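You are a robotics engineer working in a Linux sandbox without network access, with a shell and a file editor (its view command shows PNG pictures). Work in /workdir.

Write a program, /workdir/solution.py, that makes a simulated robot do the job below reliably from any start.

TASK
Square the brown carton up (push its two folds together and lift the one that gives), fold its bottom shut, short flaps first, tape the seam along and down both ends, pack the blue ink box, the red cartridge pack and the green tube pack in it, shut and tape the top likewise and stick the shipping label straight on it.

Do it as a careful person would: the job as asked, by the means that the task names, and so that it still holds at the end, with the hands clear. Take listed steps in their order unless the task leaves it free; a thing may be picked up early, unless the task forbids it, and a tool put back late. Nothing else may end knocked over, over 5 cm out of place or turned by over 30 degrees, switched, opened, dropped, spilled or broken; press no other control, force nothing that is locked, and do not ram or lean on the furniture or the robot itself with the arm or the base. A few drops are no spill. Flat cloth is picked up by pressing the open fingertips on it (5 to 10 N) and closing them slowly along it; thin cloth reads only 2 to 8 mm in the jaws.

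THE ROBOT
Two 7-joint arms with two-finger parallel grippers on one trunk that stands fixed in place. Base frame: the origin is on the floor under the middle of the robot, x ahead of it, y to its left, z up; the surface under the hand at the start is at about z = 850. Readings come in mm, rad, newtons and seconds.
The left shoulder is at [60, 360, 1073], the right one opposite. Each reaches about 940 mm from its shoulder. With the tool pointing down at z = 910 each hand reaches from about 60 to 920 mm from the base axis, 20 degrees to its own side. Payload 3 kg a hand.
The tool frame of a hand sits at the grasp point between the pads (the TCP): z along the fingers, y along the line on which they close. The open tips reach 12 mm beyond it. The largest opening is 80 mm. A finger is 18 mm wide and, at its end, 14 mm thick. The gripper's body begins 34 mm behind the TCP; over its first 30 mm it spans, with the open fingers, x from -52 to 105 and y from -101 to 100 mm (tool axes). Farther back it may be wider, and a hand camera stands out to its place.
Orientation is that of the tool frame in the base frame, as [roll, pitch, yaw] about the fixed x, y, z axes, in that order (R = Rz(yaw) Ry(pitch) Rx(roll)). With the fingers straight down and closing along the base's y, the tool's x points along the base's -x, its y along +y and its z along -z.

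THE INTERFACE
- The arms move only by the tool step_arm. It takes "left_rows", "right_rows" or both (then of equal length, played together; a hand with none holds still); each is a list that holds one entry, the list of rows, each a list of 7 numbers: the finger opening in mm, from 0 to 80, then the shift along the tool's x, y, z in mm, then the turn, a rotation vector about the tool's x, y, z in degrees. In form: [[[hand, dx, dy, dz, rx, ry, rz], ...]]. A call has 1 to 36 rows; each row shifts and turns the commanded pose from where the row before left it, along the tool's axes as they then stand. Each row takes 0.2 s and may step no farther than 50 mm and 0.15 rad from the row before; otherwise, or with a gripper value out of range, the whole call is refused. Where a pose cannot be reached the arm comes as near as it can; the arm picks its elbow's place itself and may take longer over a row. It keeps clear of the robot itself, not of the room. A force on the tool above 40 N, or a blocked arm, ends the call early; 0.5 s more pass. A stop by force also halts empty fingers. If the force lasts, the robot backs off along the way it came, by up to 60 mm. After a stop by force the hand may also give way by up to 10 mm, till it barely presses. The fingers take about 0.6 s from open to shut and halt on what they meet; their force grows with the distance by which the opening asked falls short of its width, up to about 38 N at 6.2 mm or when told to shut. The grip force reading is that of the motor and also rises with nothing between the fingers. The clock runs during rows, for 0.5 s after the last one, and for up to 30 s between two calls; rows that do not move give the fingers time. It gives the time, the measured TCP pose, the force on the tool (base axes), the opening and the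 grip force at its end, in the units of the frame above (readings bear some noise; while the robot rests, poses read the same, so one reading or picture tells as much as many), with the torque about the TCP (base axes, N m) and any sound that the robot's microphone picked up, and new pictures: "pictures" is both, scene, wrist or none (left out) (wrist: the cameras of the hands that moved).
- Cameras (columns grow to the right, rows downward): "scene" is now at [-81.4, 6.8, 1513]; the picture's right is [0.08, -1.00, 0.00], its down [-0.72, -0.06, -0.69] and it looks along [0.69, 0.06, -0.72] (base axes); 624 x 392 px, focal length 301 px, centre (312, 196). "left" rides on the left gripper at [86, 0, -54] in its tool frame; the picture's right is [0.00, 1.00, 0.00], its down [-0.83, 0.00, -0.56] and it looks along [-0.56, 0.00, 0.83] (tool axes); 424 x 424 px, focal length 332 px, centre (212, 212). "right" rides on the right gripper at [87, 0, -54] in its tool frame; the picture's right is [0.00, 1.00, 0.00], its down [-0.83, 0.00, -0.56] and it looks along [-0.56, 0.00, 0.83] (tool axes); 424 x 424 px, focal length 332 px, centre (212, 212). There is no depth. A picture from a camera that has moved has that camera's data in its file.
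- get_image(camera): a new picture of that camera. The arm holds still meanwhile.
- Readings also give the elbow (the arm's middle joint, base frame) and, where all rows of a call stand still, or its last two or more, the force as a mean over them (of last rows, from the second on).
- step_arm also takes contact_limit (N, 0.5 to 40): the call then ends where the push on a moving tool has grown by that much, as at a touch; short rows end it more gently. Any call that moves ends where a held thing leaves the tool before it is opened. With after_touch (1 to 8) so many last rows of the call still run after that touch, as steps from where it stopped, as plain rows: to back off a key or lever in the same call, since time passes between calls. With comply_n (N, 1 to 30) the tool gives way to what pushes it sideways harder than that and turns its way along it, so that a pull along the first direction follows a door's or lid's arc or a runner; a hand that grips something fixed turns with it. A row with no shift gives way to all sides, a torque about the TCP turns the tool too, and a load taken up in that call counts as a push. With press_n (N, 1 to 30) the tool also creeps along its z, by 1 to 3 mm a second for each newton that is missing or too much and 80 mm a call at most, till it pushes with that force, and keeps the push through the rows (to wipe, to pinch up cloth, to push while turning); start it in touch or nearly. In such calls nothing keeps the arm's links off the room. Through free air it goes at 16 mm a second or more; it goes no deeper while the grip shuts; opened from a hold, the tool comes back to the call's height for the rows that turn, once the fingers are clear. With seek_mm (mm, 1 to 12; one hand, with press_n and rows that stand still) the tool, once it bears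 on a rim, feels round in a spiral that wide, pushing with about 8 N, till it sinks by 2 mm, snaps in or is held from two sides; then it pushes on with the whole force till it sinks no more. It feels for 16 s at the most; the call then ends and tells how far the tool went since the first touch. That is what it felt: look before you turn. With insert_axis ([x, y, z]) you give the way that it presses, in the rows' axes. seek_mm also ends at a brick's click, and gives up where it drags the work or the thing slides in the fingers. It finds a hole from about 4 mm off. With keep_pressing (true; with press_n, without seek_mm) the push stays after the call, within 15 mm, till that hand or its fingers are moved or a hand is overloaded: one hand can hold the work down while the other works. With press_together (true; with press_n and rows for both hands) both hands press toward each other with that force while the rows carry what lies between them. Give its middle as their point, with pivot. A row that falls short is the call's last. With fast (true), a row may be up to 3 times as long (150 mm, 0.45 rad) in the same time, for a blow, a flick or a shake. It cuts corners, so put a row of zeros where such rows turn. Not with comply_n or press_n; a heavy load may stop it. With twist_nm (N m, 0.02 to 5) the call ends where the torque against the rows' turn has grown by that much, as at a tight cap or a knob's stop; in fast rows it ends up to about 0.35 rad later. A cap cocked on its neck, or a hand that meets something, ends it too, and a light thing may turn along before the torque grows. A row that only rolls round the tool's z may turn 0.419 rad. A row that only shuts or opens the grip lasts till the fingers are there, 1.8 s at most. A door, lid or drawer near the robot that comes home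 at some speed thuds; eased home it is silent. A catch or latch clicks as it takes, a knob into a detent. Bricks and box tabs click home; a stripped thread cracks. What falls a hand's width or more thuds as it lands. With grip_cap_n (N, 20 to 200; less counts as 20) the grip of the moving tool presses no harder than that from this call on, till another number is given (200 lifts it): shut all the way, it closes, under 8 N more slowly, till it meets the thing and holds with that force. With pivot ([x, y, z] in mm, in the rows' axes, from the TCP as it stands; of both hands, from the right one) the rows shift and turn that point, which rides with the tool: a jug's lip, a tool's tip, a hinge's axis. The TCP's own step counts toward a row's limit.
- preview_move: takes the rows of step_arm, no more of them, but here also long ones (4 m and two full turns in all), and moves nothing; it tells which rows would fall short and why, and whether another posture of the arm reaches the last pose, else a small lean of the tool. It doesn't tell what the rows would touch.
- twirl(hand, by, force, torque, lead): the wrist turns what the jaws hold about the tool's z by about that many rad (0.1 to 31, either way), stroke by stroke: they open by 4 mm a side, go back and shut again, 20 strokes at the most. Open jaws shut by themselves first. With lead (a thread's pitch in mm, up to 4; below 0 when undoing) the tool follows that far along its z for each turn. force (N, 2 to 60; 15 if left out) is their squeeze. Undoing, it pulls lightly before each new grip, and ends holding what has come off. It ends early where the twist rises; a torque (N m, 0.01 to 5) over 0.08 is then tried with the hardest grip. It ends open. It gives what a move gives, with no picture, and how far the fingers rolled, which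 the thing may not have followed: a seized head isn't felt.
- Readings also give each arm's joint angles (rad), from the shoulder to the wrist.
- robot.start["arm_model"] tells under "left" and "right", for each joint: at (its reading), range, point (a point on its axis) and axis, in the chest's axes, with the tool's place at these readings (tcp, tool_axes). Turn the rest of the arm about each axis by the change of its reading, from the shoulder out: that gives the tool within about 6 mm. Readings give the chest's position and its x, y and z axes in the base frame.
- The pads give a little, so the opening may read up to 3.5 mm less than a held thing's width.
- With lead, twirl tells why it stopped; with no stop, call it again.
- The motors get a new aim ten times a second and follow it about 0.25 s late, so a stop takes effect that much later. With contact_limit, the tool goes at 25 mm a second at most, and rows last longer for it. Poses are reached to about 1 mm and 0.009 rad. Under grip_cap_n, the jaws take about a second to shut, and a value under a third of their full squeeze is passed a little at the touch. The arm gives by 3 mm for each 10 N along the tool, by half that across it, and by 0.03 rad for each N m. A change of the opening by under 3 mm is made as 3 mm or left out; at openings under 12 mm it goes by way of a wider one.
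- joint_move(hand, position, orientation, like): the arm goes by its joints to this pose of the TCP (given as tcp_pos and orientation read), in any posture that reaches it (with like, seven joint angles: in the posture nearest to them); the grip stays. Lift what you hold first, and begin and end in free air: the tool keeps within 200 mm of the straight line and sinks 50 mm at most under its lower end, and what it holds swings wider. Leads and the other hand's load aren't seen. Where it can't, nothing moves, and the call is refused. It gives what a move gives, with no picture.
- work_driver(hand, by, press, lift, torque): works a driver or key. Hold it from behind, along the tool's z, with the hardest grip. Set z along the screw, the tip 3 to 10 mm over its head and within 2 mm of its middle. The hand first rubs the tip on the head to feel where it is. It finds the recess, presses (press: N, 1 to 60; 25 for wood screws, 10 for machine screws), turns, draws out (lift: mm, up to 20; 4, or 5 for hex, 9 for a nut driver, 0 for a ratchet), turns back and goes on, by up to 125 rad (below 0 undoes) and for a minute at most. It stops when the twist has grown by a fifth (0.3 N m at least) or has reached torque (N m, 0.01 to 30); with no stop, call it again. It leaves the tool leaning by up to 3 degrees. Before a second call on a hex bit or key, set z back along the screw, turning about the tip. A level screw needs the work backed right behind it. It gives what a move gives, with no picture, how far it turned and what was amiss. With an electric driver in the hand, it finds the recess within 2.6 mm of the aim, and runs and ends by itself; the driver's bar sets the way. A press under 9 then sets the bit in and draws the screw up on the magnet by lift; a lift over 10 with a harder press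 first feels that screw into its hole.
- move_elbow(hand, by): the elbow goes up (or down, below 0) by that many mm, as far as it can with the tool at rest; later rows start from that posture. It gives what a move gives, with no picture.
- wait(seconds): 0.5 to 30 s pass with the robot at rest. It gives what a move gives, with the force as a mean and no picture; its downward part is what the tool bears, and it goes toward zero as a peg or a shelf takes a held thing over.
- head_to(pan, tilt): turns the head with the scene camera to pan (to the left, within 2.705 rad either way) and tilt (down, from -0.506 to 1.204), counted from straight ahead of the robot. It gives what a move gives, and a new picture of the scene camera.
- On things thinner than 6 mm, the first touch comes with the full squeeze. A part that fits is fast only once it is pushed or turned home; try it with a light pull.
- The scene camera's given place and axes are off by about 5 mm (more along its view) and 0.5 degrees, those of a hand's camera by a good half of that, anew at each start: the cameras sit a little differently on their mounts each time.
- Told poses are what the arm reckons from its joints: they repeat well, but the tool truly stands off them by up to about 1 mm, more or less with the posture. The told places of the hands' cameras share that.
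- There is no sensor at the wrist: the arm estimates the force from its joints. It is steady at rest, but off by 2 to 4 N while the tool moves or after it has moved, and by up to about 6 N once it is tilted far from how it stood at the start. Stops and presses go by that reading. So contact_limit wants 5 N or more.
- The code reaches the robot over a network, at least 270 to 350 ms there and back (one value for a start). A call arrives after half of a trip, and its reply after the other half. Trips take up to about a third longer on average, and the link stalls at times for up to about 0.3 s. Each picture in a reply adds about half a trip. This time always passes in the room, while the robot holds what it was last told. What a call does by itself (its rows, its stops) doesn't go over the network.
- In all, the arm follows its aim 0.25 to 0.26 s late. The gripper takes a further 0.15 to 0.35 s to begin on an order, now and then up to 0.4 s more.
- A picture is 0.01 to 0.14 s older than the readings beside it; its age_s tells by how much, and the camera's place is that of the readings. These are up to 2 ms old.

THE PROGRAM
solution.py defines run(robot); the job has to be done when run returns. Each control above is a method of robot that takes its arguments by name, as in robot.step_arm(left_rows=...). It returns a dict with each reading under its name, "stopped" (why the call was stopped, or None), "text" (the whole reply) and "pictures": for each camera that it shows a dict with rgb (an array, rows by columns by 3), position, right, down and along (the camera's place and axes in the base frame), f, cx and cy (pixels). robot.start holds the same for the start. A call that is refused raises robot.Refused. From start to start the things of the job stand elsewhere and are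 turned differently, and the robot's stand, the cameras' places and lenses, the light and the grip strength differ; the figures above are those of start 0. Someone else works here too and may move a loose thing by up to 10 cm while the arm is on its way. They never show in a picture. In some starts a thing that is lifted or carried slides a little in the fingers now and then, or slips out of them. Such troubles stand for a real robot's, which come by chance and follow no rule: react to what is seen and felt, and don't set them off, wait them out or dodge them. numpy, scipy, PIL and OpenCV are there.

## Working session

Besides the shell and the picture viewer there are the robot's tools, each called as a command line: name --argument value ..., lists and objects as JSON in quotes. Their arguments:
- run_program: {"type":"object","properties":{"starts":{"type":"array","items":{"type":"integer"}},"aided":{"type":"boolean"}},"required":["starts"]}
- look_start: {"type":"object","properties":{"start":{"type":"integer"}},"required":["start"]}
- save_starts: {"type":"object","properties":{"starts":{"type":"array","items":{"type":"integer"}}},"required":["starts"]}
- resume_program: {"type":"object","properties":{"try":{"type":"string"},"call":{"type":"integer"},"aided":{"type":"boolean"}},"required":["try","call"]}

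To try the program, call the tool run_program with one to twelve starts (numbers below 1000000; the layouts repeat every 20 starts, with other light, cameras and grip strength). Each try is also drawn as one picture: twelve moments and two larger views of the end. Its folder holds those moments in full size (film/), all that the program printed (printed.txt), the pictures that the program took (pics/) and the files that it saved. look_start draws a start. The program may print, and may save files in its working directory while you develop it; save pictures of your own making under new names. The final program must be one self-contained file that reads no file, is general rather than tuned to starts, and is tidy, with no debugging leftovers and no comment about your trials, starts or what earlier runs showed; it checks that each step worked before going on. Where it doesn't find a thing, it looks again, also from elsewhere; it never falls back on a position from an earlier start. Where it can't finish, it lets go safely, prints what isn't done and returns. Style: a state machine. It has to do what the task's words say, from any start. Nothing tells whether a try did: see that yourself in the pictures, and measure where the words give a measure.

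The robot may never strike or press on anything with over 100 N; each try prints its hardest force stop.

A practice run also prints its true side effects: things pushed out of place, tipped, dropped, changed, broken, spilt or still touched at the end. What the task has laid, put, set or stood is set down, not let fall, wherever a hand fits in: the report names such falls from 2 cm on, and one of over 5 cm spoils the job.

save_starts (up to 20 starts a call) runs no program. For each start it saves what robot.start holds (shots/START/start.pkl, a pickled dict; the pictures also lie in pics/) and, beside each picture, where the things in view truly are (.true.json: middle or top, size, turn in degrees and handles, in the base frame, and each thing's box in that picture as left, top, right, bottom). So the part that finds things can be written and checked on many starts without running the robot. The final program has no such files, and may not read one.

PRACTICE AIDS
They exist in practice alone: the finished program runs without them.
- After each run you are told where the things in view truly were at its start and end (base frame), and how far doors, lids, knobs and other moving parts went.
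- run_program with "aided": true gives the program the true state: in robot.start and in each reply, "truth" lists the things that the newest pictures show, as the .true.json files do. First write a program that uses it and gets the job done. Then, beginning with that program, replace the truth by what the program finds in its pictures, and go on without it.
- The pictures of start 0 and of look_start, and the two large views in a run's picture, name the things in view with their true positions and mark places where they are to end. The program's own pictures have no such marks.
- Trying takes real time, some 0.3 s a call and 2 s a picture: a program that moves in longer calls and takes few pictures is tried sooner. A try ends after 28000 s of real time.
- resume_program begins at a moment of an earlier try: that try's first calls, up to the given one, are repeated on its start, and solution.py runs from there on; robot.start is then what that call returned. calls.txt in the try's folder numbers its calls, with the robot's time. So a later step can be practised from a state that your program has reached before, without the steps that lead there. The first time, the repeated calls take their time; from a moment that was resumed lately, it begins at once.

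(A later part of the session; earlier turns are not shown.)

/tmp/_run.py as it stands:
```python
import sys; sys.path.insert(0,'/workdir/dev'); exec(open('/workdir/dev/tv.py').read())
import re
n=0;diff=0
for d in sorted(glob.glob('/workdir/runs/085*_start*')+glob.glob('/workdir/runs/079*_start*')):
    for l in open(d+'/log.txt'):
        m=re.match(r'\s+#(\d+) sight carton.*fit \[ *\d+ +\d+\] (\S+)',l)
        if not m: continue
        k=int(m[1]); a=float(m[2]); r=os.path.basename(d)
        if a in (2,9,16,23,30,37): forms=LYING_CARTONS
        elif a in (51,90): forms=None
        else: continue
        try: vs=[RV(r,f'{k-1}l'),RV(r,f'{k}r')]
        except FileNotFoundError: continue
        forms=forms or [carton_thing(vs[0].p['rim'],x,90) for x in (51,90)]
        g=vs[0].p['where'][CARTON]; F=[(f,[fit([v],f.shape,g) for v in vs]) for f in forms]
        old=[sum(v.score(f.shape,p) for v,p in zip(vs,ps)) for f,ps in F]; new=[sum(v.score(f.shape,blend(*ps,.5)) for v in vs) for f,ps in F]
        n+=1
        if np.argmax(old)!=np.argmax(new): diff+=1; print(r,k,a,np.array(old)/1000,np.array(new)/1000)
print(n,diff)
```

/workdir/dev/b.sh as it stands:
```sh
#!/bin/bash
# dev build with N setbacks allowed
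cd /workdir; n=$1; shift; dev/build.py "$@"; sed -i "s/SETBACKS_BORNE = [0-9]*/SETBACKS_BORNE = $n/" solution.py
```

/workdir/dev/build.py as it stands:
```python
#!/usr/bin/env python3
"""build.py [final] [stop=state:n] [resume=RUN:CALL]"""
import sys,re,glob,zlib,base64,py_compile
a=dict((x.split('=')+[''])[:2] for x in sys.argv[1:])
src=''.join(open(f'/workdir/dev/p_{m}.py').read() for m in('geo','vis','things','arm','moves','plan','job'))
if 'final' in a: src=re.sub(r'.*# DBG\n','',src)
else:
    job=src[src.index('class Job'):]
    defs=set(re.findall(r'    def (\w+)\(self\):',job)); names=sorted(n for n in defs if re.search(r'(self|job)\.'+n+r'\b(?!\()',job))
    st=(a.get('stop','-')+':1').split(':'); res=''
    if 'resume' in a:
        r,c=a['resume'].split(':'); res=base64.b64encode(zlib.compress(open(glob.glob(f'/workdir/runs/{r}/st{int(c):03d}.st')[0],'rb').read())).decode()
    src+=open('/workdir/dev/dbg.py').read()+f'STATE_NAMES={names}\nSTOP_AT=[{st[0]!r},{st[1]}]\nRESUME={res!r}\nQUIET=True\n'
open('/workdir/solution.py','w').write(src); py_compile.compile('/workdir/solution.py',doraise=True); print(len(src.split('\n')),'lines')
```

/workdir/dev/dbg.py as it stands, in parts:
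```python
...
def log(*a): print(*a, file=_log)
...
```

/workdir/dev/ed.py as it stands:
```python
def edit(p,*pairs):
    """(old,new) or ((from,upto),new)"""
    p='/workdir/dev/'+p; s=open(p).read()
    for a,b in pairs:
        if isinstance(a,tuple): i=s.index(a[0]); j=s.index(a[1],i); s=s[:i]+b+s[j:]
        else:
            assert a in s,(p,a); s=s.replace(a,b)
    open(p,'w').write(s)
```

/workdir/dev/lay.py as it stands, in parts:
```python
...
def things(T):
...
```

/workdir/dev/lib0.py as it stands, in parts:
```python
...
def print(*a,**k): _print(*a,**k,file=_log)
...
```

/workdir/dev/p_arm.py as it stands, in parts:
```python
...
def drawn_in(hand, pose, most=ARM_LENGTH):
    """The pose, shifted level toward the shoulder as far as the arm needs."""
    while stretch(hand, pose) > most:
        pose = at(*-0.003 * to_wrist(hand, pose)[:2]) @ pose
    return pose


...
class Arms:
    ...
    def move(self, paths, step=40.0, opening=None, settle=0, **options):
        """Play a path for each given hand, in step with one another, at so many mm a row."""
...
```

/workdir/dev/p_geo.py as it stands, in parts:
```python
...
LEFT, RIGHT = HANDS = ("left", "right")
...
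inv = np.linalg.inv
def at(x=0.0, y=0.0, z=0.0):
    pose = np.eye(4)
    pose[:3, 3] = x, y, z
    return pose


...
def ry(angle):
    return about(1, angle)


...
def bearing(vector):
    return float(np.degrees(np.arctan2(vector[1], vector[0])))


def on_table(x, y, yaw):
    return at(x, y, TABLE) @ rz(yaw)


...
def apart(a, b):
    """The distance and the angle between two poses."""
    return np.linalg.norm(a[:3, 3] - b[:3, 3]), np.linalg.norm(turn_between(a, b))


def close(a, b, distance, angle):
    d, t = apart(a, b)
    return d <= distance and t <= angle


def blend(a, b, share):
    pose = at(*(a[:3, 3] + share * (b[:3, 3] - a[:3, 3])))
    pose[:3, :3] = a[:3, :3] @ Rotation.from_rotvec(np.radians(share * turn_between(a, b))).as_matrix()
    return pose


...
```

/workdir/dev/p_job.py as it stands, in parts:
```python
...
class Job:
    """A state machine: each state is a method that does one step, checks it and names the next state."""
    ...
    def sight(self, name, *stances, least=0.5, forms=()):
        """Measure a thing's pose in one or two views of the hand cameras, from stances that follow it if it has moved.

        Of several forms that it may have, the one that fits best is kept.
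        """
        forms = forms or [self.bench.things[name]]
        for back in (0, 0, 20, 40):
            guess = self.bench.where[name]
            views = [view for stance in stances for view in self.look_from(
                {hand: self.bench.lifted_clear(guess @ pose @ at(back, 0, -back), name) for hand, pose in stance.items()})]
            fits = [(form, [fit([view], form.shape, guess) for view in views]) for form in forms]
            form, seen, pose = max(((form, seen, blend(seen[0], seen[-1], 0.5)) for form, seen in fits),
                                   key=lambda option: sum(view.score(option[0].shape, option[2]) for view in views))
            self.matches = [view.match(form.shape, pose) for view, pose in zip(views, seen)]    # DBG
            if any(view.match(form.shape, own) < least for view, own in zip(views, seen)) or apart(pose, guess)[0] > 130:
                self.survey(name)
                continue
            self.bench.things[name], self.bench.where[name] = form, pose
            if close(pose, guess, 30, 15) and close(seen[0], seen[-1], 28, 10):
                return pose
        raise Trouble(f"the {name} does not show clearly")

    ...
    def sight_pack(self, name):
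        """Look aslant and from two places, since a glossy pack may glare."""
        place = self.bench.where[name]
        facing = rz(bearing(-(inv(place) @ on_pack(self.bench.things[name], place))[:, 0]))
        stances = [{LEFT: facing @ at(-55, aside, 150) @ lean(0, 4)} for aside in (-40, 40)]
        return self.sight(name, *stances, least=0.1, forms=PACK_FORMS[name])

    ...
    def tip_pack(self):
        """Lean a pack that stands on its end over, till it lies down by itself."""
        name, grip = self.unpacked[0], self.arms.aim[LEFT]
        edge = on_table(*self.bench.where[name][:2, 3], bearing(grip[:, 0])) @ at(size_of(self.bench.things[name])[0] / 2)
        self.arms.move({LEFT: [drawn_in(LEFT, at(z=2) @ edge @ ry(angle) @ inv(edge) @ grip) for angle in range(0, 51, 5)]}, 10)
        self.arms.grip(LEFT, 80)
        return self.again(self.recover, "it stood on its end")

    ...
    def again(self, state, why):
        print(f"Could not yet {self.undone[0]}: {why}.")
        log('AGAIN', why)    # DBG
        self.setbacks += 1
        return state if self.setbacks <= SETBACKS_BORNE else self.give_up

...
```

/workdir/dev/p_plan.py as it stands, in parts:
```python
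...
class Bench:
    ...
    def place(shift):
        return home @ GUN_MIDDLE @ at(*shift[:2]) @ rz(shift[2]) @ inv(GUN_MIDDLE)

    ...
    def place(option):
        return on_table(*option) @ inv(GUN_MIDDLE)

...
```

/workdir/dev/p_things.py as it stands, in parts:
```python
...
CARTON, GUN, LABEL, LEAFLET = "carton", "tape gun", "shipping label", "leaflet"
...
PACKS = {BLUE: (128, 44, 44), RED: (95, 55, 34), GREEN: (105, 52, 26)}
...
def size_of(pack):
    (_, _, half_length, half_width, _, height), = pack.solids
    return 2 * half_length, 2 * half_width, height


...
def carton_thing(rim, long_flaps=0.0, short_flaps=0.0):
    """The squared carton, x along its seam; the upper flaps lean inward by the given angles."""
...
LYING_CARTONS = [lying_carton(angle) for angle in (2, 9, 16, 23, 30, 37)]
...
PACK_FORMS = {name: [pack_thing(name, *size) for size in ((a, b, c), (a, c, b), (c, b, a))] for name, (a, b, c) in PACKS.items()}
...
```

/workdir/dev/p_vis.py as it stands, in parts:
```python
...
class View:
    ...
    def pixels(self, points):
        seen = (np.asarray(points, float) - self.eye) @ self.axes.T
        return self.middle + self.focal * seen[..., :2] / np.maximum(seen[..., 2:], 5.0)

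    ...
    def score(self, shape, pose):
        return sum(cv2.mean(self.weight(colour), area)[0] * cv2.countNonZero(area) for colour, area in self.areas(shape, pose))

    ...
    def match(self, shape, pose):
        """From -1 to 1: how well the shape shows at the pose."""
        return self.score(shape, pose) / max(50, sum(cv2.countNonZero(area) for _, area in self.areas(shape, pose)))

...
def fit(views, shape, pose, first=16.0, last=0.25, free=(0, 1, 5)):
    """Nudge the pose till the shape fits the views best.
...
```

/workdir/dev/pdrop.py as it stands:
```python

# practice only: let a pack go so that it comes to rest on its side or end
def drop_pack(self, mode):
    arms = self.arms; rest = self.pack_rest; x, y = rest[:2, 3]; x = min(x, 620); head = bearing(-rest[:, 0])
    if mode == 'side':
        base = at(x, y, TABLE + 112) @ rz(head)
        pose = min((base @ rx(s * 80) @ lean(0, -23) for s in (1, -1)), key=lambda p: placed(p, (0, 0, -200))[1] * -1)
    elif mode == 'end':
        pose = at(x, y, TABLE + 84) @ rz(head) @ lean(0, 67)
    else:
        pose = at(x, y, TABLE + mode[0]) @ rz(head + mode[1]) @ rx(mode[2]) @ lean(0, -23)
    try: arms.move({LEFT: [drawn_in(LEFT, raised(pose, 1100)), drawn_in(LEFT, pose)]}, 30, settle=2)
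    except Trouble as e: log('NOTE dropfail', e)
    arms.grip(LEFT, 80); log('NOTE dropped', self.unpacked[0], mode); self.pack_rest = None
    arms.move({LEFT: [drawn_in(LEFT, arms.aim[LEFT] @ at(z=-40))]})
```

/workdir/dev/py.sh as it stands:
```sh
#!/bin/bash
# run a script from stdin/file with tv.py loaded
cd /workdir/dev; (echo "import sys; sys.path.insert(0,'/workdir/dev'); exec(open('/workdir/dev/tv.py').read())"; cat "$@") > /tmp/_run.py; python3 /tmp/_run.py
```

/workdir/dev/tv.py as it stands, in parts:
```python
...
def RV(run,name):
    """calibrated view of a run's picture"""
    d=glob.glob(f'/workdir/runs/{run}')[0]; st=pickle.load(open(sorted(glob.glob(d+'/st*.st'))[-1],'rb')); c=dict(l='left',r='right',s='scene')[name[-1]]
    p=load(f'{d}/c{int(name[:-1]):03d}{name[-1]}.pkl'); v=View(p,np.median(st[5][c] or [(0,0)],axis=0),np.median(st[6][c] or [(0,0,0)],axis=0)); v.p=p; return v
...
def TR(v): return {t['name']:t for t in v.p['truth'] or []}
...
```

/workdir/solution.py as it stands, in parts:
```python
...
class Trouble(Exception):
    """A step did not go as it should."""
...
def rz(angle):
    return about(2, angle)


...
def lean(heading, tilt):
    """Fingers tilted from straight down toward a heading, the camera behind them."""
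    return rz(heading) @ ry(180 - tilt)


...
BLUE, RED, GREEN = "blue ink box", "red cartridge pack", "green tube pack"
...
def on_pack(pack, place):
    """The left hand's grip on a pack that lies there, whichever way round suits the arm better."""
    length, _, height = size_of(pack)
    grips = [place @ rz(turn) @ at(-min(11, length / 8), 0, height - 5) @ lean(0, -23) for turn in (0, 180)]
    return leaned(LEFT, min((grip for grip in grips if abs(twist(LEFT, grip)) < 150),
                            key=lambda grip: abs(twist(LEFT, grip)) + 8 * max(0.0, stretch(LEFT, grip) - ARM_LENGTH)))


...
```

run_program --starts '[73,75,56,42]' --aided true

```text
start 73: the program ran to its end; ended at 449 s after 208 calls; force stops 0; side effects: ord ink on the floor; ord ink was dropped, not set down; ord tubes was dropped, not set down; blue ink box was let fall 84 cm into its place; green tube pack was let fall 8 cm into its place; picture: runs/089_start73/film.png
truly, at the start (base frame, mm): brown carton middle [650.0, 25.0, 852.0], turned -90.0 degrees; blue ink box middle [526.0, 370.0, 872.0], turned 14.0 degrees; brown carton inside top [603.0, 25.0, 928.0], turned -90.0 degrees; red cartridge pack middle [803.0, 310.0, 867.0], turned 101.0 degrees; green tube pack middle [790.0, 178.0, 863.0], turned 11.0 degrees; shipping label middle [675.0, -490.0, 925.0], turned -90.0 degrees; brown carton back bottom flap middle [559.0, -125.0, 861.0], turned to 0.0 degrees (shut 90.0, open 0.0); brown carton right bottom flap middle [563.0, -160.0, 854.0], turned to -0.0 degrees (shut 90.0, open 0.0); brown carton back wall middle [650.0, -125.0, 861.0], turned to 178.0 degrees (shut 90.0, open 0.0); red tape gun middle [669.0, -351.0, 879.0], turned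 10.0 degrees; brown carton back top flap middle [741.0, -125.0, 861.0], turned to 0.0 degrees (shut 90.0, open 0.0); brown carton front bottom flap middle [559.0, 25.0, 852.0], turned to 0.0 degrees (shut 90.0, open 0.0); brown carton left bottom flap middle [563.0, 60.0, 858.0], turned to 0.0 degrees (shut 90.0, open 0.0); brown carton left wall middle [650.0, 60.0, 858.0], turned to 2.0 degrees (shut 90.0, open 0.0); brown carton front top flap middle [741.0, 25.0, 852.0], turned to 0.0 degrees (shut 90.0, open 0.0); brown carton left top flap middle [737.0, 60.0, 858.0], turned to 0.0 degrees (shut 90.0, open 0.0)
truly, at the end (base frame, mm): brown carton middle [650.0, 25.0, 852.0], turned -90.0 degrees; brown carton inside top [603.0, 25.0, 928.0], turned -90.0 degrees; red cartridge pack middle [497.0, 284.0, 867.0], turned 172.0 degrees; green tube pack middle [567.0, 103.0, 871.0], turned -82.0 degrees; shipping label middle [675.0, -490.0, 925.0], turned -90.0 degrees; brown carton left bottom flap middle [562.0, 60.0, 858.0], turned to 0.3 degrees (shut 90.0, open 0.0); brown carton left wall middle [650.0, 60.0, 858.0], turned to 2.0 degrees (shut 90.0, open 0.0); brown carton front bottom flap middle [559.0, 25.0, 852.0], turned to 0.1 degrees (shut 90.0, open 0.0); brown carton left top flap middle [737.0, 60.0, 858.0], turned to 0.0 degrees (shut 90.0, open 0.0); brown carton front top flap middle [741.0, 25.0, 852.0], turned to 0.0 degrees (shut 90.0, open 0.0); brown carton back bottom flap middle [559.0, -125.0, 861.0], turned to 0.0 degrees (shut 90.0, open 0.0); brown carton back wall middle [650.0, -125.0, 861.0], turned to 178.0 degrees (shut 90.0, open 0.0); brown carton back top flap middle [741.0, -125.0, 861.0], turned to 0.0 degrees (shut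 90.0, open 0.0); brown carton right bottom flap middle [563.0, -160.0, 854.0], turned to -0.0 degrees (shut 90.0, open 0.0); brown carton right wall middle [650.0, -160.0, 854.0], turned to 2.0 degrees (shut 90.0, open 0.0); brown carton right top flap middle [737.0, -160.0, 854.0], turned to -0.0 degrees (shut 90.0, open 0.0)
truly, parts that move: brown carton back bottom flap turns from 90 (shut) to 0 (open) degrees: 0 at the start, 0 to 0 on the way, 0 at the end; brown carton right bottom flap turns from 90 (shut) to 0 (open) degrees: -0 at the start, -0 to -0 on the way, -0 at the end; brown carton back wall turns from 90 (shut) to 0 (open) degrees: 178 at the start, 178 to 178 on the way, 178 at the end; brown carton back top flap turns from 90 (shut) to 0 (open) degrees: 0 at the start, 0 to 0 on the way, 0 at the end; brown carton front bottom flap turns from 90 (shut) to 0 (open) degrees: 0 at the start, 0 to 0.1 on the way, 0.1 at the end; brown carton left bottom flap turns from 90 (shut) to 0 (open) degrees: 0 at the start, 0 to 0.3 on the way, 0.3 at the end; brown carton left wall turns from 90 (shut) to 0 (open) degrees: 2 at the start, 2 to 2 on the way, 2 at the end; brown carton front top flap turns from 90 (shut) to 0 (open) degrees: 0 at the start, 0 to 0 on the way, 0 at the end
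Could not yet square the carton up: it lies too near to the carton.
Could not yet square the carton up: it stood on its end.
Could not yet square the carton up: it lies too near to the carton.

start 75: the program ran to its end; ended at 817 s after 361 calls; force stops 0; side effects: blue ink box was let fall 3 cm into its place; picture: runs/089_start75/film.png
truly, at the start (base frame, mm): blue ink box middle [419.0, 240.0, 872.0], turned -113.0 degrees; brown carton inside top [374.0, -101.0, 928.0], turned -50.0 degrees; red cartridge pack middle [651.0, 135.0, 867.0], turned 63.0 degrees; green tube pack middle [621.0, 267.0, 863.0], turned 6.0 degrees; shipping label middle [494.0, -608.0, 925.0], turned -109.0 degrees; red tape gun middle [536.0, -375.0, 879.0], turned 21.0 degrees; brown carton back bottom flap middle [436.0, -244.0, 861.0], turned to 0.0 degrees (shut 90.0, open 0.0); brown carton back wall middle [506.0, -185.0, 861.0], turned to 178.0 degrees (shut 90.0, open 0.0); brown carton back top flap middle [576.0, -127.0, 861.0], turned to 0.0 degrees (shut 90.0, open 0.0); label feeder middle [518.0, -617.0, 887.0], turned -109.0 degrees; carton leaflet middle [816.0, -165.0, 983.0], turned -91.0 degrees; brown carton front bottom flap middle [340.0, -129.0, 852.0], turned to 0.0 degrees (shut 90.0, open 0.0); brown carton left bottom flap middle [320.0, -99.0, 858.0], turned to 0.0 degrees (shut 90.0, open 0.0); brown carton left wall middle [387.0, -43.0, 858.0], turned to 2.0 degrees (shut 90.0, open 0.0); brown carton front top flap middle [480.0, -12.0, 852.0], turned to 0.0 degrees (shut 90.0, open 0.0); brown carton left top flap middle [454.0, 13.0, 858.0], turned to 0.0 degrees (shut 90.0, open 0.0)
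truly, at the end (base frame, mm): brown carton middle [410.0, -70.0, 852.0], turned -50.0 degrees; blue ink box middle [418.0, 233.0, 914.0], turned -23.0 degrees; brown carton inside top [374.0, -101.0, 928.0], turned -50.0 degrees; red cartridge pack middle [582.0, 79.0, 867.0], turned -167.0 degrees; green tube pack middle [682.0, 227.0, 863.0], turned -148.0 degrees; shipping label middle [494.0, -608.0, 925.0], turned -109.0 degrees; red tape gun middle [536.0, -375.0, 879.0], turned 21.0 degrees; label feeder middle [518.0, -617.0, 887.0], turned -109.0 degrees; brown carton back bottom flap middle [436.0, -244.0, 861.0], turned to 0.0 degrees (shut 90.0, open 0.0); brown carton back wall middle [506.0, -185.0, 861.0], turned to 178.0 degrees (shut 90.0, open 0.0)
truly, parts that move: brown carton back bottom flap turns from 90 (shut) to 0 (open) degrees: 0 at the start, 0 to 0 on the way, 0 at the end; brown carton back wall turns from 90 (shut) to 0 (open) degrees: 178 at the start, 178 to 178 on the way, 178 at the end; brown carton back top flap turns from 90 (shut) to 0 (open) degrees: 0 at the start, 0 to 0 on the way, 0 at the end; brown carton front bottom flap turns from 90 (shut) to 0 (open) degrees: 0 at the start, 0 to 0 on the way, 0 at the end; brown carton left bottom flap turns from 90 (shut) to 0 (open) degrees: 0 at the start, 0 to 0 on the way, 0 at the end; brown carton left wall turns from 90 (shut) to 0 (open) degrees: 2 at the start, 2 to 2 on the way, 2 at the end; brown carton front top flap turns from 90 (shut) to 0 (open) degrees: 0 at the start, 0 to 0 on the way, 0 at the end; brown carton left top flap turns from 90 (shut) to 0 (open) degrees: 0 at the start, 0 to 0 on the way, 0 at the end
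Could not yet square the carton up: it stood on its end.
Could not yet square the carton up: it stood on its end.

start 56: the program ran to its end; ended at 891 s after 404 calls; force stops 0; side effects: ord tubes was dropped, not set down; green tube pack was let fall 12 cm into its place; picture: runs/089_start56/film.png
truly, at the start (base frame, mm): blue ink box middle [495.0, 309.0, 872.0], turned -2.0 degrees; brown carton inside top [306.0, 47.0, 928.0], turned -75.0 degrees; red cartridge pack middle [590.0, 172.0, 867.0], turned 165.0 degrees; green tube pack middle [642.0, 327.0, 863.0], turned 53.0 degrees; shipping label middle [420.0, -525.0, 925.0], turned -112.0 degrees; carton leaflet middle [779.0, -44.0, 983.0], turned -95.0 degrees; red tape gun middle [465.0, -322.0, 879.0], turned 4.0 degrees; brown carton back top flap middle [479.0, -60.0, 861.0], turned to 0.0 degrees (shut 90.0, open 0.0); brown carton left top flap middle [426.0, 117.0, 858.0], turned to 0.0 degrees (shut 90.0, open 0.0); brown carton front top flap middle [440.0, 84.0, 852.0], turned to 0.0 degrees (shut 90.0, open 0.0); brown carton back wall middle [391.0, -84.0, 861.0], turned to 178.0 degrees (shut 90.0, open 0.0); brown carton left wall middle [342.0, 94.0, 858.0], turned to 2.0 degrees (shut 90.0, open 0.0)
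truly, at the end (base frame, mm): blue ink box middle [423.0, 318.0, 872.0], turned 174.0 degrees; brown carton inside top [306.0, 47.0, 928.0], turned -75.0 degrees; red cartridge pack middle [528.0, 117.0, 867.0], turned 11.0 degrees; green tube pack middle [512.0, 238.0, 863.0], turned 25.0 degrees; shipping label middle [420.0, -525.0, 925.0], turned -112.0 degrees; label feeder middle [444.0, -534.0, 887.0], turned -112.0 degrees; red tape gun middle [465.0, -322.0, 879.0], turned 4.0 degrees
truly, parts that move: brown carton back top flap turns from 90 (shut) to 0 (open) degrees: 0 at the start, 0 to 0 on the way, 0 at the end; brown carton left top flap turns from 90 (shut) to 0 (open) degrees: 0 at the start, 0 to 0.4 on the way, 0.4 at the end; brown carton front top flap turns from 90 (shut) to 0 (open) degrees: 0 at the start, 0 to 0 on the way, -0 at the end; brown carton back wall turns from 90 (shut) to 0 (open) degrees: 178 at the start, 178 to 178 on the way, 178 at the end; brown carton left wall turns from 90 (shut) to 0 (open) degrees: 2 at the start, 2 to 2 on the way, 2 at the end; brown carton right top flap turns from 90 (shut) to 0 (open) degrees: -0 at the start, -0 to -0 on the way, -0 at the end; brown carton left bottom flap turns from 90 (shut) to 0 (open) degrees: 0 at the start, 0 to 0 on the way, 0 at the end; brown carton front bottom flap turns from 90 (shut) to 0 (open) degrees: 0 at the start, 0 to 0 on the way, 0 at the end
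Could not yet square the carton up: it stood on its end.
Could not yet square the carton up: it stood on its end.

start 42: the program ran to its end; ended at 742 s after 320 calls; force stops 0; side effects: ord carts was dropped, not set down; red cartridge pack was let fall 8 cm into its place; picture: runs/089_start42/film.png
truly, at the start (base frame, mm): brown carton middle [566.0, 8.0, 852.0], turned -81.0 degrees; blue ink box middle [498.0, 349.0, 872.0], turned -20.0 degrees; brown carton inside top [520.0, 0.0, 928.0], turned -81.0 degrees; red cartridge pack middle [495.0, 196.0, 867.0], turned 104.0 degrees; green tube pack middle [622.0, 354.0, 863.0], turned 90.0 degrees; shipping label middle [603.0, -513.0, 925.0], turned -90.0 degrees; brown carton back bottom flap middle [501.0, -155.0, 861.0], turned to 0.0 degrees (shut 90.0, open 0.0); brown carton back wall middle [591.0, -140.0, 861.0], turned to 178.0 degrees (shut 90.0, open 0.0); brown carton front bottom flap middle [476.0, -7.0, 852.0], turned to 0.0 degrees (shut 90.0, open 0.0); brown carton back top flap middle [681.0, -125.0, 861.0], turned to 0.0 degrees (shut 90.0, open 0.0); brown carton left bottom flap middle [474.0, 28.0, 858.0], turned to 0.0 degrees (shut 90.0, open 0.0); brown carton left wall middle [561.0, 42.0, 858.0], turned to 2.0 degrees (shut 90.0, open 0.0); brown carton left top flap middle [647.0, 56.0, 858.0], turned to 0.0 degrees (shut 90.0, open 0.0); brown carton front top flap middle [656.0, 22.0, 852.0], turned to 0.0 degrees (shut 90.0, open 0.0); red tape gun middle [660.0, -338.0, 879.0], turned 10.0 degrees; carton leaflet middle [860.0, 35.0, 983.0], turned -70.0 degrees
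truly, at the end (base frame, mm): brown carton middle [566.0, 8.0, 852.0], turned -81.0 degrees; blue ink box middle [433.0, 366.0, 872.0], turned 161.0 degrees; brown carton inside top [520.0, 0.0, 928.0], turned -81.0 degrees; red cartridge pack middle [407.0, 204.0, 867.0], turned -33.0 degrees; green tube pack middle [634.0, 310.0, 863.0], turned 78.0 degrees; shipping label middle [603.0, -513.0, 925.0], turned -90.0 degrees; label feeder middle [629.0, -513.0, 887.0], turned -90.0 degrees; red tape gun middle [660.0, -338.0, 879.0], turned 10.0 degrees; brown carton right bottom flap middle [510.0, -189.0, 854.0], turned to -0.0 degrees (shut 90.0, open 0.0); brown carton back bottom flap middle [501.0, -155.0, 861.0], turned to 0.0 degrees (shut 90.0, open 0.0)
truly, parts that move: brown carton back bottom flap turns from 90 (shut) to 0 (open) degrees: 0 at the start, 0 to 0 on the way, 0 at the end; brown carton back wall turns from 90 (shut) to 0 (open) degrees: 178 at the start, 178 to 178 on the way, 178 at the end; brown carton front bottom flap turns from 90 (shut) to 0 (open) degrees: 0 at the start, 0 to 0 on the way, 0 at the end; brown carton back top flap turns from 90 (shut) to 0 (open) degrees: 0 at the start, 0 to 0 on the way, 0 at the end; brown carton left bottom flap turns from 90 (shut) to 0 (open) degrees: 0 at the start, 0 to 0 on the way, 0 at the end; brown carton left wall turns from 90 (shut) to 0 (open) degrees: 2 at the start, 2 to 2 on the way, 2 at the end; brown carton left top flap turns from 90 (shut) to 0 (open) degrees: 0 at the start, 0 to 0 on the way, 0 at the end; brown carton front top flap turns from 90 (shut) to 0 (open) degrees: 0 at the start, 0 to 0 on the way, 0 at the end
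Could not yet square the carton up: it stood on its end.
Could not yet square the carton up: it stood on its end.
Could not yet square the carton up: it stood on its end.
```

```bash
cd /workdir; for s in 75 42 56 73; do echo "== $s"; grep -E "NOTE|TROUBLE|AGAIN|sight " runs/089_start$s/log.txt | grep -v "NOTE trouble" | sed 's/green tube pack/G/; s/red cartridge pack/R/; s/blue ink box/B/; s/  */ /g; s/array//g; s/NOTE //' | awk '/sight/{split($0,a,"err"); e=a[2]; n=$1; next} /form/{print n, $0, e; next} /outlook/{next} {print}' | cut -c1-130; done
```

```text
== 75
#9  form G (105.0, 52.0, 26) [621.0, 267.0, 863.0]  [ 1.6 -0.7 0.5] fit [74 85] 0.0 
dropped G side
#26  form G (105.0, 26.0, 52) [732.0, 208.0, 876.0]  [ 1. -0.4 -0.1] fit [68 88] 0.0 
#44  form R (95.0, 55.0, 34) [651.0, 135.0, 867.0]  [ 1.6 -0.9 -0.7] fit [67 66] 0.0 
dropped R side
#65  form R (95.0, 55.0, 34) [667.0, 95.0, 867.0]  [ 1. -1.1 -0.1] fit [73 80] 0.0 
#83  form B (128.0, 44.0, 44) [419.0, 240.0, 872.0]  [ 1.3 -1.2 -0.2] fit [79 75] 0.0 
dropped B end
TROUBLE take_pack the B does not show clearly
TROUBLE take_pack the B does not show clearly
TROUBLE take_pack the B does not show clearly
TROUBLE take_pack the B does not show clearly
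#188  form G (105.0, 26.0, 52) [733.0, 208.0, 876.0]  [ 1.1 -1.1 0.6] fit [80 86] 0.0 
dropped G end
TROUBLE take_pack the G does not show clearly
#239  form G (26.0, 52.0, 105) [634.0, 199.0, 902.0]  [ 1.2 -1.5 -5.5] fit [88 88] 0.0 
AGAIN it stood on its end
#262  form G (105.0, 52.0, 26) [682.0, 227.0, 863.0]  [ 3.1 1.4 -0.5] fit [71 70] 0.0 
#281  form R (95.0, 55.0, 34) [666.0, 94.0, 867.0]  [ 1. -2. -0.3] fit [81 85] 0.0 
dropped R end
#306  form R (34.0, 55.0, 95) [633.0, 93.0, 897.0]  [ 0.7 -2.5 -87.4] fit [49 65] 0.0 
AGAIN it stood on its end
#325  form R (95.0, 55.0, 34) [581.0, 80.0, 867.0]  [ 1.2 -1.6 -0.1] fit [88 90] 0.0 
== 42
#9  form G (105.0, 52.0, 26) [622.0, 354.0, 863.0]  [-2.1 -1.3 2.2] fit [67 63] 0.0 
TROUBLE take_pack stopped in row 9 (left hand): the force on the tool changed by as much as was asked; the commanded pose now lies
#22  form G (105.0, 52.0, 26) [622.0, 354.0, 863.0]  [-2.3 -2.4 0.9] fit [64 43] 0.0 
TROUBLE take_pack stopped in row 11 (left hand): the force on the tool changed by as much as was asked; the commanded pose now lie
#35  form G (105.0, 52.0, 26) [622.0, 354.0, 863.0]  [-2.4 -3.3 0.4] fit [63 40] 0.0 
TROUBLE take_pack stopped in row 11 (left hand): the force on the tool changed by as much as was asked; the commanded pose now lie
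#48  form G (105.0, 52.0, 26) [622.0, 354.0, 863.0]  [-1.9 -1.9 0.9] fit [63 44] 0.0 
dropfail stopped in row 13 (left hand): the arm was blocked (hand on something outside); the commanded pose is now the measured on
dropped G side
#65  form G (105.0, 52.0, 26) [599.0, 243.0, 863.0]  [ 0.8 -0.1 1.1] fit [83 71] 0.0 
#84  form R (95.0, 55.0, 34) [494.0, 195.0, 867.0]  [ 0.1 -2.2 0.2] fit [75 65] 0.0 
dropped R side
#105  form R (95.0, 55.0, 34) [449.0, 180.0, 867.0]  [ 0.9 -1.7 -0.1] fit [79 74] 0.0 
#123  form B (128.0, 44.0, 44) [496.0, 346.0, 872.0]  [ 1.4 -1.4 1.1] fit [70 77] 0.0 
dropped B end
#152  form B (44.0, 44.0, 128) [503.0, 343.0, 914.0]  [ 0.6 -0.5 -5.9] fit [55 59] 0.0 
AGAIN it stood on its end
#167  form B (128.0, 44.0, 44) [448.0, 362.0, 908.0]  [-14.3 3.9 0.3] fit [84 83] 0.0 
#185  form G (105.0, 52.0, 26) [620.0, 243.0, 863.0]  [1. 1. 1.] fit [84 19] 0.0 
dropped G end
#210  form G (26.0, 52.0, 105) [620.0, 255.0, 902.0]  [ 0.8 -2.3 -84.9] fit [79 77] 0.0 
AGAIN it stood on its end
#229  form G (105.0, 52.0, 26) [633.0, 310.0, 863.0]  [1.8 0.1 1.3] fit [62 46] 0.0 
#248  form R (95.0, 55.0, 34) [449.0, 179.0, 867.0]  [ 1.1 -2. 0.3] fit [82 78] 0.0 
dropped R end
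#265  form R (34.0, 55.0, 95) [450.0, 176.0, 897.0]  [ 1.1 -1.5 89.1] fit [51 49] 0.0 
AGAIN it stood on its end
#284  form R (95.0, 55.0, 34) [407.0, 205.0, 867.0]  [-0. -1.2 0.1] fit [87 88] 0.0 
== 56
#8  form G (105.0, 52.0, 26) [642.0, 327.0, 863.0]  [ 1.6 3.7 -1.7] fit [56 51] 0.0 
dropfail a pose is out of reach
dropped G side
#25  form G (105.0, 52.0, 26) [564.0, 241.0, 879.0]  [7.2 0.9 3.8] fit [48 79] 0.0 
TROUBLE take_pack stopped in row 4 (left hand): the force on the tool changed by as much as was asked; the commanded pose now lies
#38  form G (105.0, 52.0, 26) [564.0, 241.0, 879.0]  [-2.5 -5.4 2.3] fit [76 50] 0.0 
TROUBLE take_pack stopped in row 6 (left hand): the force on the tool changed by as much as was asked; the commanded pose now lies
#51  form G (105.0, 52.0, 26) [565.0, 241.0, 879.0]  [5.9 1.3 4.5] fit [50 79] 0.0 
TROUBLE take_pack stopped in row 4 (left hand): the force on the tool changed by as much as was asked; the commanded pose now lies
#64  form G (105.0, 52.0, 26) [565.0, 241.0, 879.0]  [-3.6 -5.7 1.7] fit [78 53] 0.0 
TROUBLE take_pack stopped in row 7 (left hand): the force on the tool changed by as much as was asked; the commanded pose now lies
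#77  form R (95.0, 55.0, 34) [590.0, 172.0, 867.0]  [-3.3 1.1 0.2] fit [68 70] 0.0 
TROUBLE take_pack stopped in row 10 (left hand): the force on the tool changed by as much as was asked; the commanded pose now lie
#90  form R (95.0, 55.0, 34) [590.0, 172.0, 867.0]  [-3.1 0.9 -0.2] fit [77 73] 0.0 
TROUBLE take_pack stopped in row 10 (left hand): the force on the tool changed by as much as was asked; the commanded pose now lie
#103  form R (95.0, 55.0, 34) [590.0, 172.0, 867.0]  [-2.9 0.6 0.2] fit [78 72] 0.0 
dropped R side
#128  form R (95.0, 55.0, 34) [582.0, 126.0, 867.0]  [-1. 0.8 -0.2] fit [75 70] 0.0 
#146  form B (128.0, 44.0, 44) [494.0, 309.0, 872.0]  [-2.5 0.6 -0.5] fit [68 84] 0.0 
dropfail a pose is out of reach
dropped B end
TROUBLE take_pack the B does not show clearly
TROUBLE take_pack the B does not show clearly
#219  form B (44.0, 44.0, 128) [498.0, 308.0, 914.0]  [-2.6 -0.2 83.9] fit [66 64] 0.0 
TROUBLE tip_pack a pose is out of reach
#239  form B (128.0, 44.0, 44) [424.0, 315.0, 872.0]  [-2.2 1.7 -0.1] fit [84 84] 0.0 
#257  form G (105.0, 52.0, 26) [573.0, 254.0, 863.0]  [-2.5 0.9 1.1] fit [70 74] 0.0 
dropped G end
#282  form G (26.0, 52.0, 105) [568.0, 260.0, 902.0]  [-2.9 -0.2 87.3] fit [69 69] 0.0 
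AGAIN it stood on its end
#301  form G (105.0, 52.0, 26) [526.0, 243.0, 898.0]  [-16.8 -6. 1.2] fit [86 86] 0.0 
#320  form R (95.0, 55.0, 34) [581.0, 128.0, 867.0]  [-2.4 0. -0.1] fit [78 79] 0.0 
dropped R end
#349  form R (34.0, 55.0, 95) [580.0, 128.0, 897.0]  [ 2.1 -0.7 -89.8] fit [69 69] 0.0 
AGAIN it stood on its end
#368  form R (95.0, 55.0, 34) [528.0, 116.0, 867.0]  [-2.1 0.5 -0.5] fit [85 76] 0.0 
== 73
#10  form G (105.0, 52.0, 26) [790.0, 178.0, 863.0]  [3.7 0.5 1.2] fit [73 74] 0.0 
dropped G side
#27  form G (105.0, 52.0, 26) [567.0, 103.0, 871.0]  [ 2.1 -3.3 0.8] fit [82 90] 0.0 
AGAIN it lies too near to the carton
#37  form R (95.0, 55.0, 34) [803.0, 310.0, 867.0]  [0.4 0.8 0. ] fit [74 69] 0.0 
dropped R side
#54  form R (95.0, 55.0, 34) [497.0, 284.0, 867.0]  [-1. -0.1 -0.3] fit [87 83] 0.0 
#72  form B (128.0, 44.0, 44) [526.0, 370.0, 872.0]  [ 0.5 -0.5 -0.1] fit [81 83] 0.0 
dropped B end
#97  form B (44.0, 44.0, 128) [533.0, 372.0, 914.0]  [ 0.5 0. -86.2] fit [74 77] 0.0 
AGAIN it stood on its end
TROUBLE take_pack not found: B
TROUBLE take_pack not found: B
TROUBLE take_pack not found: B
#208  form G (105.0, 52.0, 26) [567.0, 103.0, 871.0]  [ 1.7 -3.9 0.2] fit [80 87] 0.0 
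AGAIN it lies too near to the carton
```

```bash
cd /workdir && cat > /tmp/e.py <<'E'
import sys; sys.path.insert(0,'/workdir/dev')
from ed import edit
edit('p_job.py',
(('''            fits = [(form, [fit([view], form.shape, guess)''','''            self.matches = '''),
'''            form, rough = max(((form, fit(views, form.shape, guess, last=1)) for form in forms),
                              key=lambda option: sum(view.score(option[0].shape, option[1]) for view in views))
            seen = [fit([view], form.shape, rough, 8) for view in views]
            pose = blend(seen[0], seen[-1], 0.5)
'''),
(('''        """Lean a pack that stands''','''        self.arms.grip(LEFT, 80)
        return self.again(self.recover, "it stood'''),
'''        """Lean a pack that stands on its end over, its foot drawn aside, so that it lies down in the same place."""
        name, grip = self.unpacked[0], self.arms.aim[LEFT]
        thickness, _, height = size_of(self.bench.things[name])
        edge = on_table(*self.bench.where[name][:2, 3], bearing(grip[:, 0])) @ at(thickness / 2)
        way = [edge @ at(-0.6 * height * share, 0, 3) @ ry(50 * share) @ inv(edge) @ grip for share in np.linspace(0, 1, 11)]
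        self.arms.move({LEFT: [drawn_in(LEFT, pose) for pose in way]}, 10, settle=1)
'''))
E
python3 /tmp/e.py; cat > /tmp/a.py <<'E'
import re
def sight(vs,forms,g):
    form,rough=max(((f,fit(vs,f.shape,g,last=1)) for f in forms),key=lambda o:sum(v.score(o[0].shape,o[1]) for v in vs))
    return form,[fit([v],form.shape,rough,8) for v in vs]
# packs: every pair of left pictures in run 089
for r in ('089_start75','089_start56','089_start42'):
    ks=sorted(int(f[-8:-5]) for f in glob.glob(f'/workdir/runs/{r}/c*l.pkl')); i=0; bad=0; n=0
    while i<len(ks)-1:
        if ks[i+1]!=ks[i]+2: i+=1; continue
        vs=[RV(r,f'{k}l') for k in ks[i:i+2]]; i+=2
        if vs[0].eye[2]>1230: continue
        W=vs[0].p['where']; name=min(PACKS,key=lambda n:sum(np.linalg.norm(v.pixels(W[n][:3,3])-212) for v in vs))
        t=TR(vs[1]).get(name) or TR(vs[0]).get(name)
        f,seen=sight(vs,PACK_FORMS[name],W[name]); n+=1
        e=None if not t else np.r_[blend(*seen,.5)[:2,3]-t['centre'][:2],850+size_of(f)[2]/2-t['centre'][2]]
        if not close(*seen,28,10) or e is None or np.abs(e).max()>6: print(r,ks[i-1],name[:4],size_of(f),np.array(apart(*seen)),e,[round(v.match(f.shape,p),2) for v,p in zip(vs,seen)])
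    print(r,n)
D=[]
for d in sorted(glob.glob('/workdir/runs/085*_start*'))[:5]:
    for l in open(d+'/log.txt'):
        m=re.match(r'\s+#(\d+) sight carton.*fit \[ *\d+ +\d+\] (\S+)',l)
        if not m: continue
        k=int(m[1]); a=float(m[2]); r=os.path.basename(d)
        try: vs=[RV(r,f'{k-1}l'),RV(r,f'{k}r')]
        except FileNotFoundError: continue
        rim=vs[0].p['rim']; forms=LYING_CARTONS if 0<a<40 else [carton_thing(rim,x,90) for x in (51,90)] if a>40 else [carton_thing(rim,a)]
        g=vs[0].p['where'][CARTON]; f0,s0=max(((f,[fit([v],f.shape,g) for v in vs]) for f in forms),key=lambda o:sum(v.score(o[0].shape,p) for v,p in zip(vs,o[1])))
        f1,s1=sight(vs,forms,g); D.append(apart(blend(*s0,.5),blend(*s1,.5)))
        if f0 is not f1 and a<40 or D[-1][0]>2: print(r,k,f0.angle,f1.angle,np.array(D[-1]))
print(len(D),np.mean(D,0),np.max(D,0))
E
time dev/py.sh /tmp/a.py
```

```text
089_start75 100 blue (44.0, 44.0, 128) [ 1.7 12.2] [ 0.9 -2.6  0. ] [0.43, 0.58]
089_start75 104 blue (44.0, 44.0, 128) [ 3.4 11.8] [ 0.9 -3.   0. ] [0.36, 0.61]
089_start75 108 blue (44.0, 44.0, 128) [ 0.5 12.1] [ 1.7 -1.4  0. ] [0.44, 0.67]
089_start75 112 blue (44.0, 44.0, 128) [ 0.8 11.8] [ 1.4 -1.   0. ] [0.33, 0.62]
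089_start75 122 blue (44.0, 44.0, 128) [ 1.2 11.5] [ 1.4 -2.1  0. ] [0.39, 0.58]
089_start75 126 blue (44.0, 44.0, 128) [ 1.3 12.2] [ 1.6 -2.5  0. ] [0.38, 0.58]
089_start75 130 blue (44.0, 44.0, 128) [ 1.4 12.5] [ 1.6 -1.1  0. ] [0.42, 0.68]
089_start75 134 blue (44.0, 44.0, 128) [ 0.8 10.8] [ 1.7 -0.9  0. ] [0.32, 0.64]
089_start75 144 blue (44.0, 44.0, 128) [ 1.5 11.8] [ 1.2 -2.6  0. ] [0.41, 0.58]
089_start75 148 blue (44.0, 44.0, 128) [ 2.6 13.8] [ 2.  -2.4  0. ] [0.37, 0.59]
089_start75 152 blue (44.0, 44.0, 128) [ 0.6 12.4] [ 1.9 -1.2  0. ] [0.44, 0.67]
089_start75 156 blue (44.0, 44.0, 128) [ 0.5 11. ] [ 1.5 -1.1  0. ] [0.31, 0.64]
089_start75 166 blue (44.0, 44.0, 128) [ 2.3 12.5] [ 1.  -2.7  0. ] [0.36, 0.59]
089_start75 170 blue (44.0, 44.0, 128) [ 1.7 13. ] [ 1.3 -2.8  0. ] [0.38, 0.59]
089_start75 174 blue (44.0, 44.0, 128) [ 0.5 12. ] [ 1.7 -1.1  0. ] [0.43, 0.67]
089_start75 178 blue (44.0, 44.0, 128) [ 1.5 10.8] [ 1.7 -0.9  0. ] [0.33, 0.64]
089_start75 205 gree (105.0, 52.0, 26) [2.  3.8] [ 258.  -212.5  -39. ] [0.03, 0.04]
089_start75 213 gree (26.0, 52.0, 105) [ 2.3 17. ] [3.5 0.8 0.5] [0.76, 0.7]
089_start75 302 red  (34.0, 55.0, 95) [12.9 29.5] [ 5.7 -6.9  0.5] [0.45, 0.22]
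089_start75 38
089_start56 25 gree (105.0, 52.0, 26) [2.4 7.9] [  7.3   0.8 -16. ] [0.47, 0.8]
089_start56 38 gree (105.0, 52.0, 26) [3.3 1.2] [ -2.8  -5.8 -16. ] [0.76, 0.5]
089_start56 51 gree (105.0, 52.0, 26) [1.8 7.6] [  5.9   1.1 -16. ] [0.49, 0.79]
089_start56 64 gree (105.0, 52.0, 26) [3.3 0. ] [ -3.6  -5.6 -16. ] [0.77, 0.53]
089_start56 120 red  (34.0, 55.0, 95) [ 1.9 13.6] [141.   14.6  30.5] [0.3, 0.29]
089_start56 163 blue (44.0, 44.0, 128) [ 1.6 13.9] [-3.1 -0.5  0. ] [0.39, 0.64]
089_start56 167 blue (44.0, 44.0, 128) [ 1.  13.9] [-2.3 -0.3  0. ] [0.34, 0.65]
089_start56 171 blue (44.0, 44.0, 128) [ 1.4 12.4] [-2.8 -0.6  0. ] [0.66, 0.67]
089_start56 175 blue (44.0, 44.0, 128) [ 2.1 11.5] [-3.5  0.2  0. ] [0.66, 0.65]
089_start56 185 blue (44.0, 44.0, 128) [ 1.9 14.5] [-2.2 -0.6  0. ] [0.36, 0.63]
089_start56 189 blue (44.0, 44.0, 128) [ 2.2 14.7] [-2. -1.  0.] [0.33, 0.62]
089_start56 193 blue (44.0, 44.0, 128) [ 1.9 12.5] [-2.6 -0.8  0. ] [0.67, 0.67]
089_start56 197 blue (44.0, 44.0, 128) [ 2.5 11.1] [-4.1  0.2  0. ] [0.65, 0.65]
089_start56 207 blue (44.0, 44.0, 128) [ 1.9 14.4] [-2.5 -0.3  0. ] [0.36, 0.62]
089_start56 211 blue (44.0, 44.0, 128) [ 2.4 14.7] [-2.3 -0.3  0. ] [0.35, 0.61]
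089_start56 215 blue (44.0, 44.0, 128) [ 2.3 10.5] [-3.2 -0.1  0. ] [0.67, 0.66]
089_start56 274 gree (26.0, 52.0, 105) [ 1.2 10.8] [-1.8  0.1  0.5] [0.65, 0.63]
089_start56 297 gree (105.0, 52.0, 26) [1.8 1.2] None [0.87, 0.87]
089_start56 301 gree (105.0, 52.0, 26) [2.3 1.5] None [0.86, 0.86]
089_start56 337 red  (34.0, 55.0, 95) [ 9.4 18.7] [ 4.9 -1.2  0.5] [0.47, 0.21]
089_start56 341 red  (34.0, 55.0, 95) [ 4.9 13.6] [ 6.4 -0.3  0.5] [0.3, 0.18]
089_start56 38
089_start42 140 blue (44.0, 44.0, 128) [ 8.7 14.7] [ 3.2 -3.7  0. ] [0.53, 0.56]
089_start42 144 blue (44.0, 44.0, 128) [ 9.7 13.9] [ 3.3 -3.7  0. ] [0.44, 0.57]
089_start42 167 blue (128.0, 44.0, 44) [1.5 2.6] None [0.85, 0.84]
089_start42 202 gree (26.0, 52.0, 105) [ 1.8 11.7] [ 0.  -2.6  0.5] [0.78, 0.74]
089_start42 206 gree (26.0, 52.0, 105) [ 3.2 11.2] [-1.2 -4.   0.5] [0.79, 0.74]
089_start42 24
085_start44 34 0.0 0.0 [3.1 1.8]
085_start53 30 0.0 0.0 [2.2 2.4]
085_start55 37 0.0 0.0 [2.  0.8]
89 [0.3 0.2] [3.1 2.4]
real	2m37.887s
user	2m33.241s
sys	0m0.429s
```

```bash
cd /workdir && cat > /tmp/e.py <<'E'
import sys; sys.path.insert(0,'/workdir/dev')
from ed import edit
edit('p_job.py',
(('''        place = self.bench.where[name]
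        facing =''','''        return self.sight(name, *stances'''),
'''        pack, place = self.bench.things[name], self.bench.where[name]
        facing = rz(bearing(-(inv(place) @ on_pack(pack, place))[:, 0]))
        stances = [{LEFT: facing @ at(-55, aside, max(150, size_of(pack)[2] + 110)) @ lean(0, 4)} for aside in (-40, 40)]
'''))
E
python3 /tmp/e.py; cat > dev/pdrops.py <<'E'

# practice only: whole job; packs are let go till one rests on its side (blue: on its end)
_stow = Job.stow_pack
def stow_pack(self):
    name = self.unpacked[0]; n = self.__dict__.setdefault('drops', {}); n[name] = n.get(name, 0) + 1
    flat = self.bench.things[name] is PACK_FORMS[name][0]
    if not flat and name != BLUE: n['side'] = True
    if name == BLUE and n[name] <= 1 or name != BLUE and flat and not n.get('side') and n[name] <= {RED: 2, GREEN: 4}[name]:
        self.pack_rest = at(560, 290, 870) @ lean(-20 + 15 * n[name], -23)
        if name != GREEN:
            self.pack_rest = on_pack(self.bench.things[name], self.bench.where[name])
        drop_pack(self, 'end' if name == BLUE else 'side'); self.setbacks -= 1
        raise Trouble('dropped')
    return _stow(self)
Job.stow_pack = stow_pack
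E
dev/b.sh 4 && cat dev/pdrop.py dev/pdrops.py >> solution.py && python3 -m py_compile solution.py
```

```text
1932 lines
```

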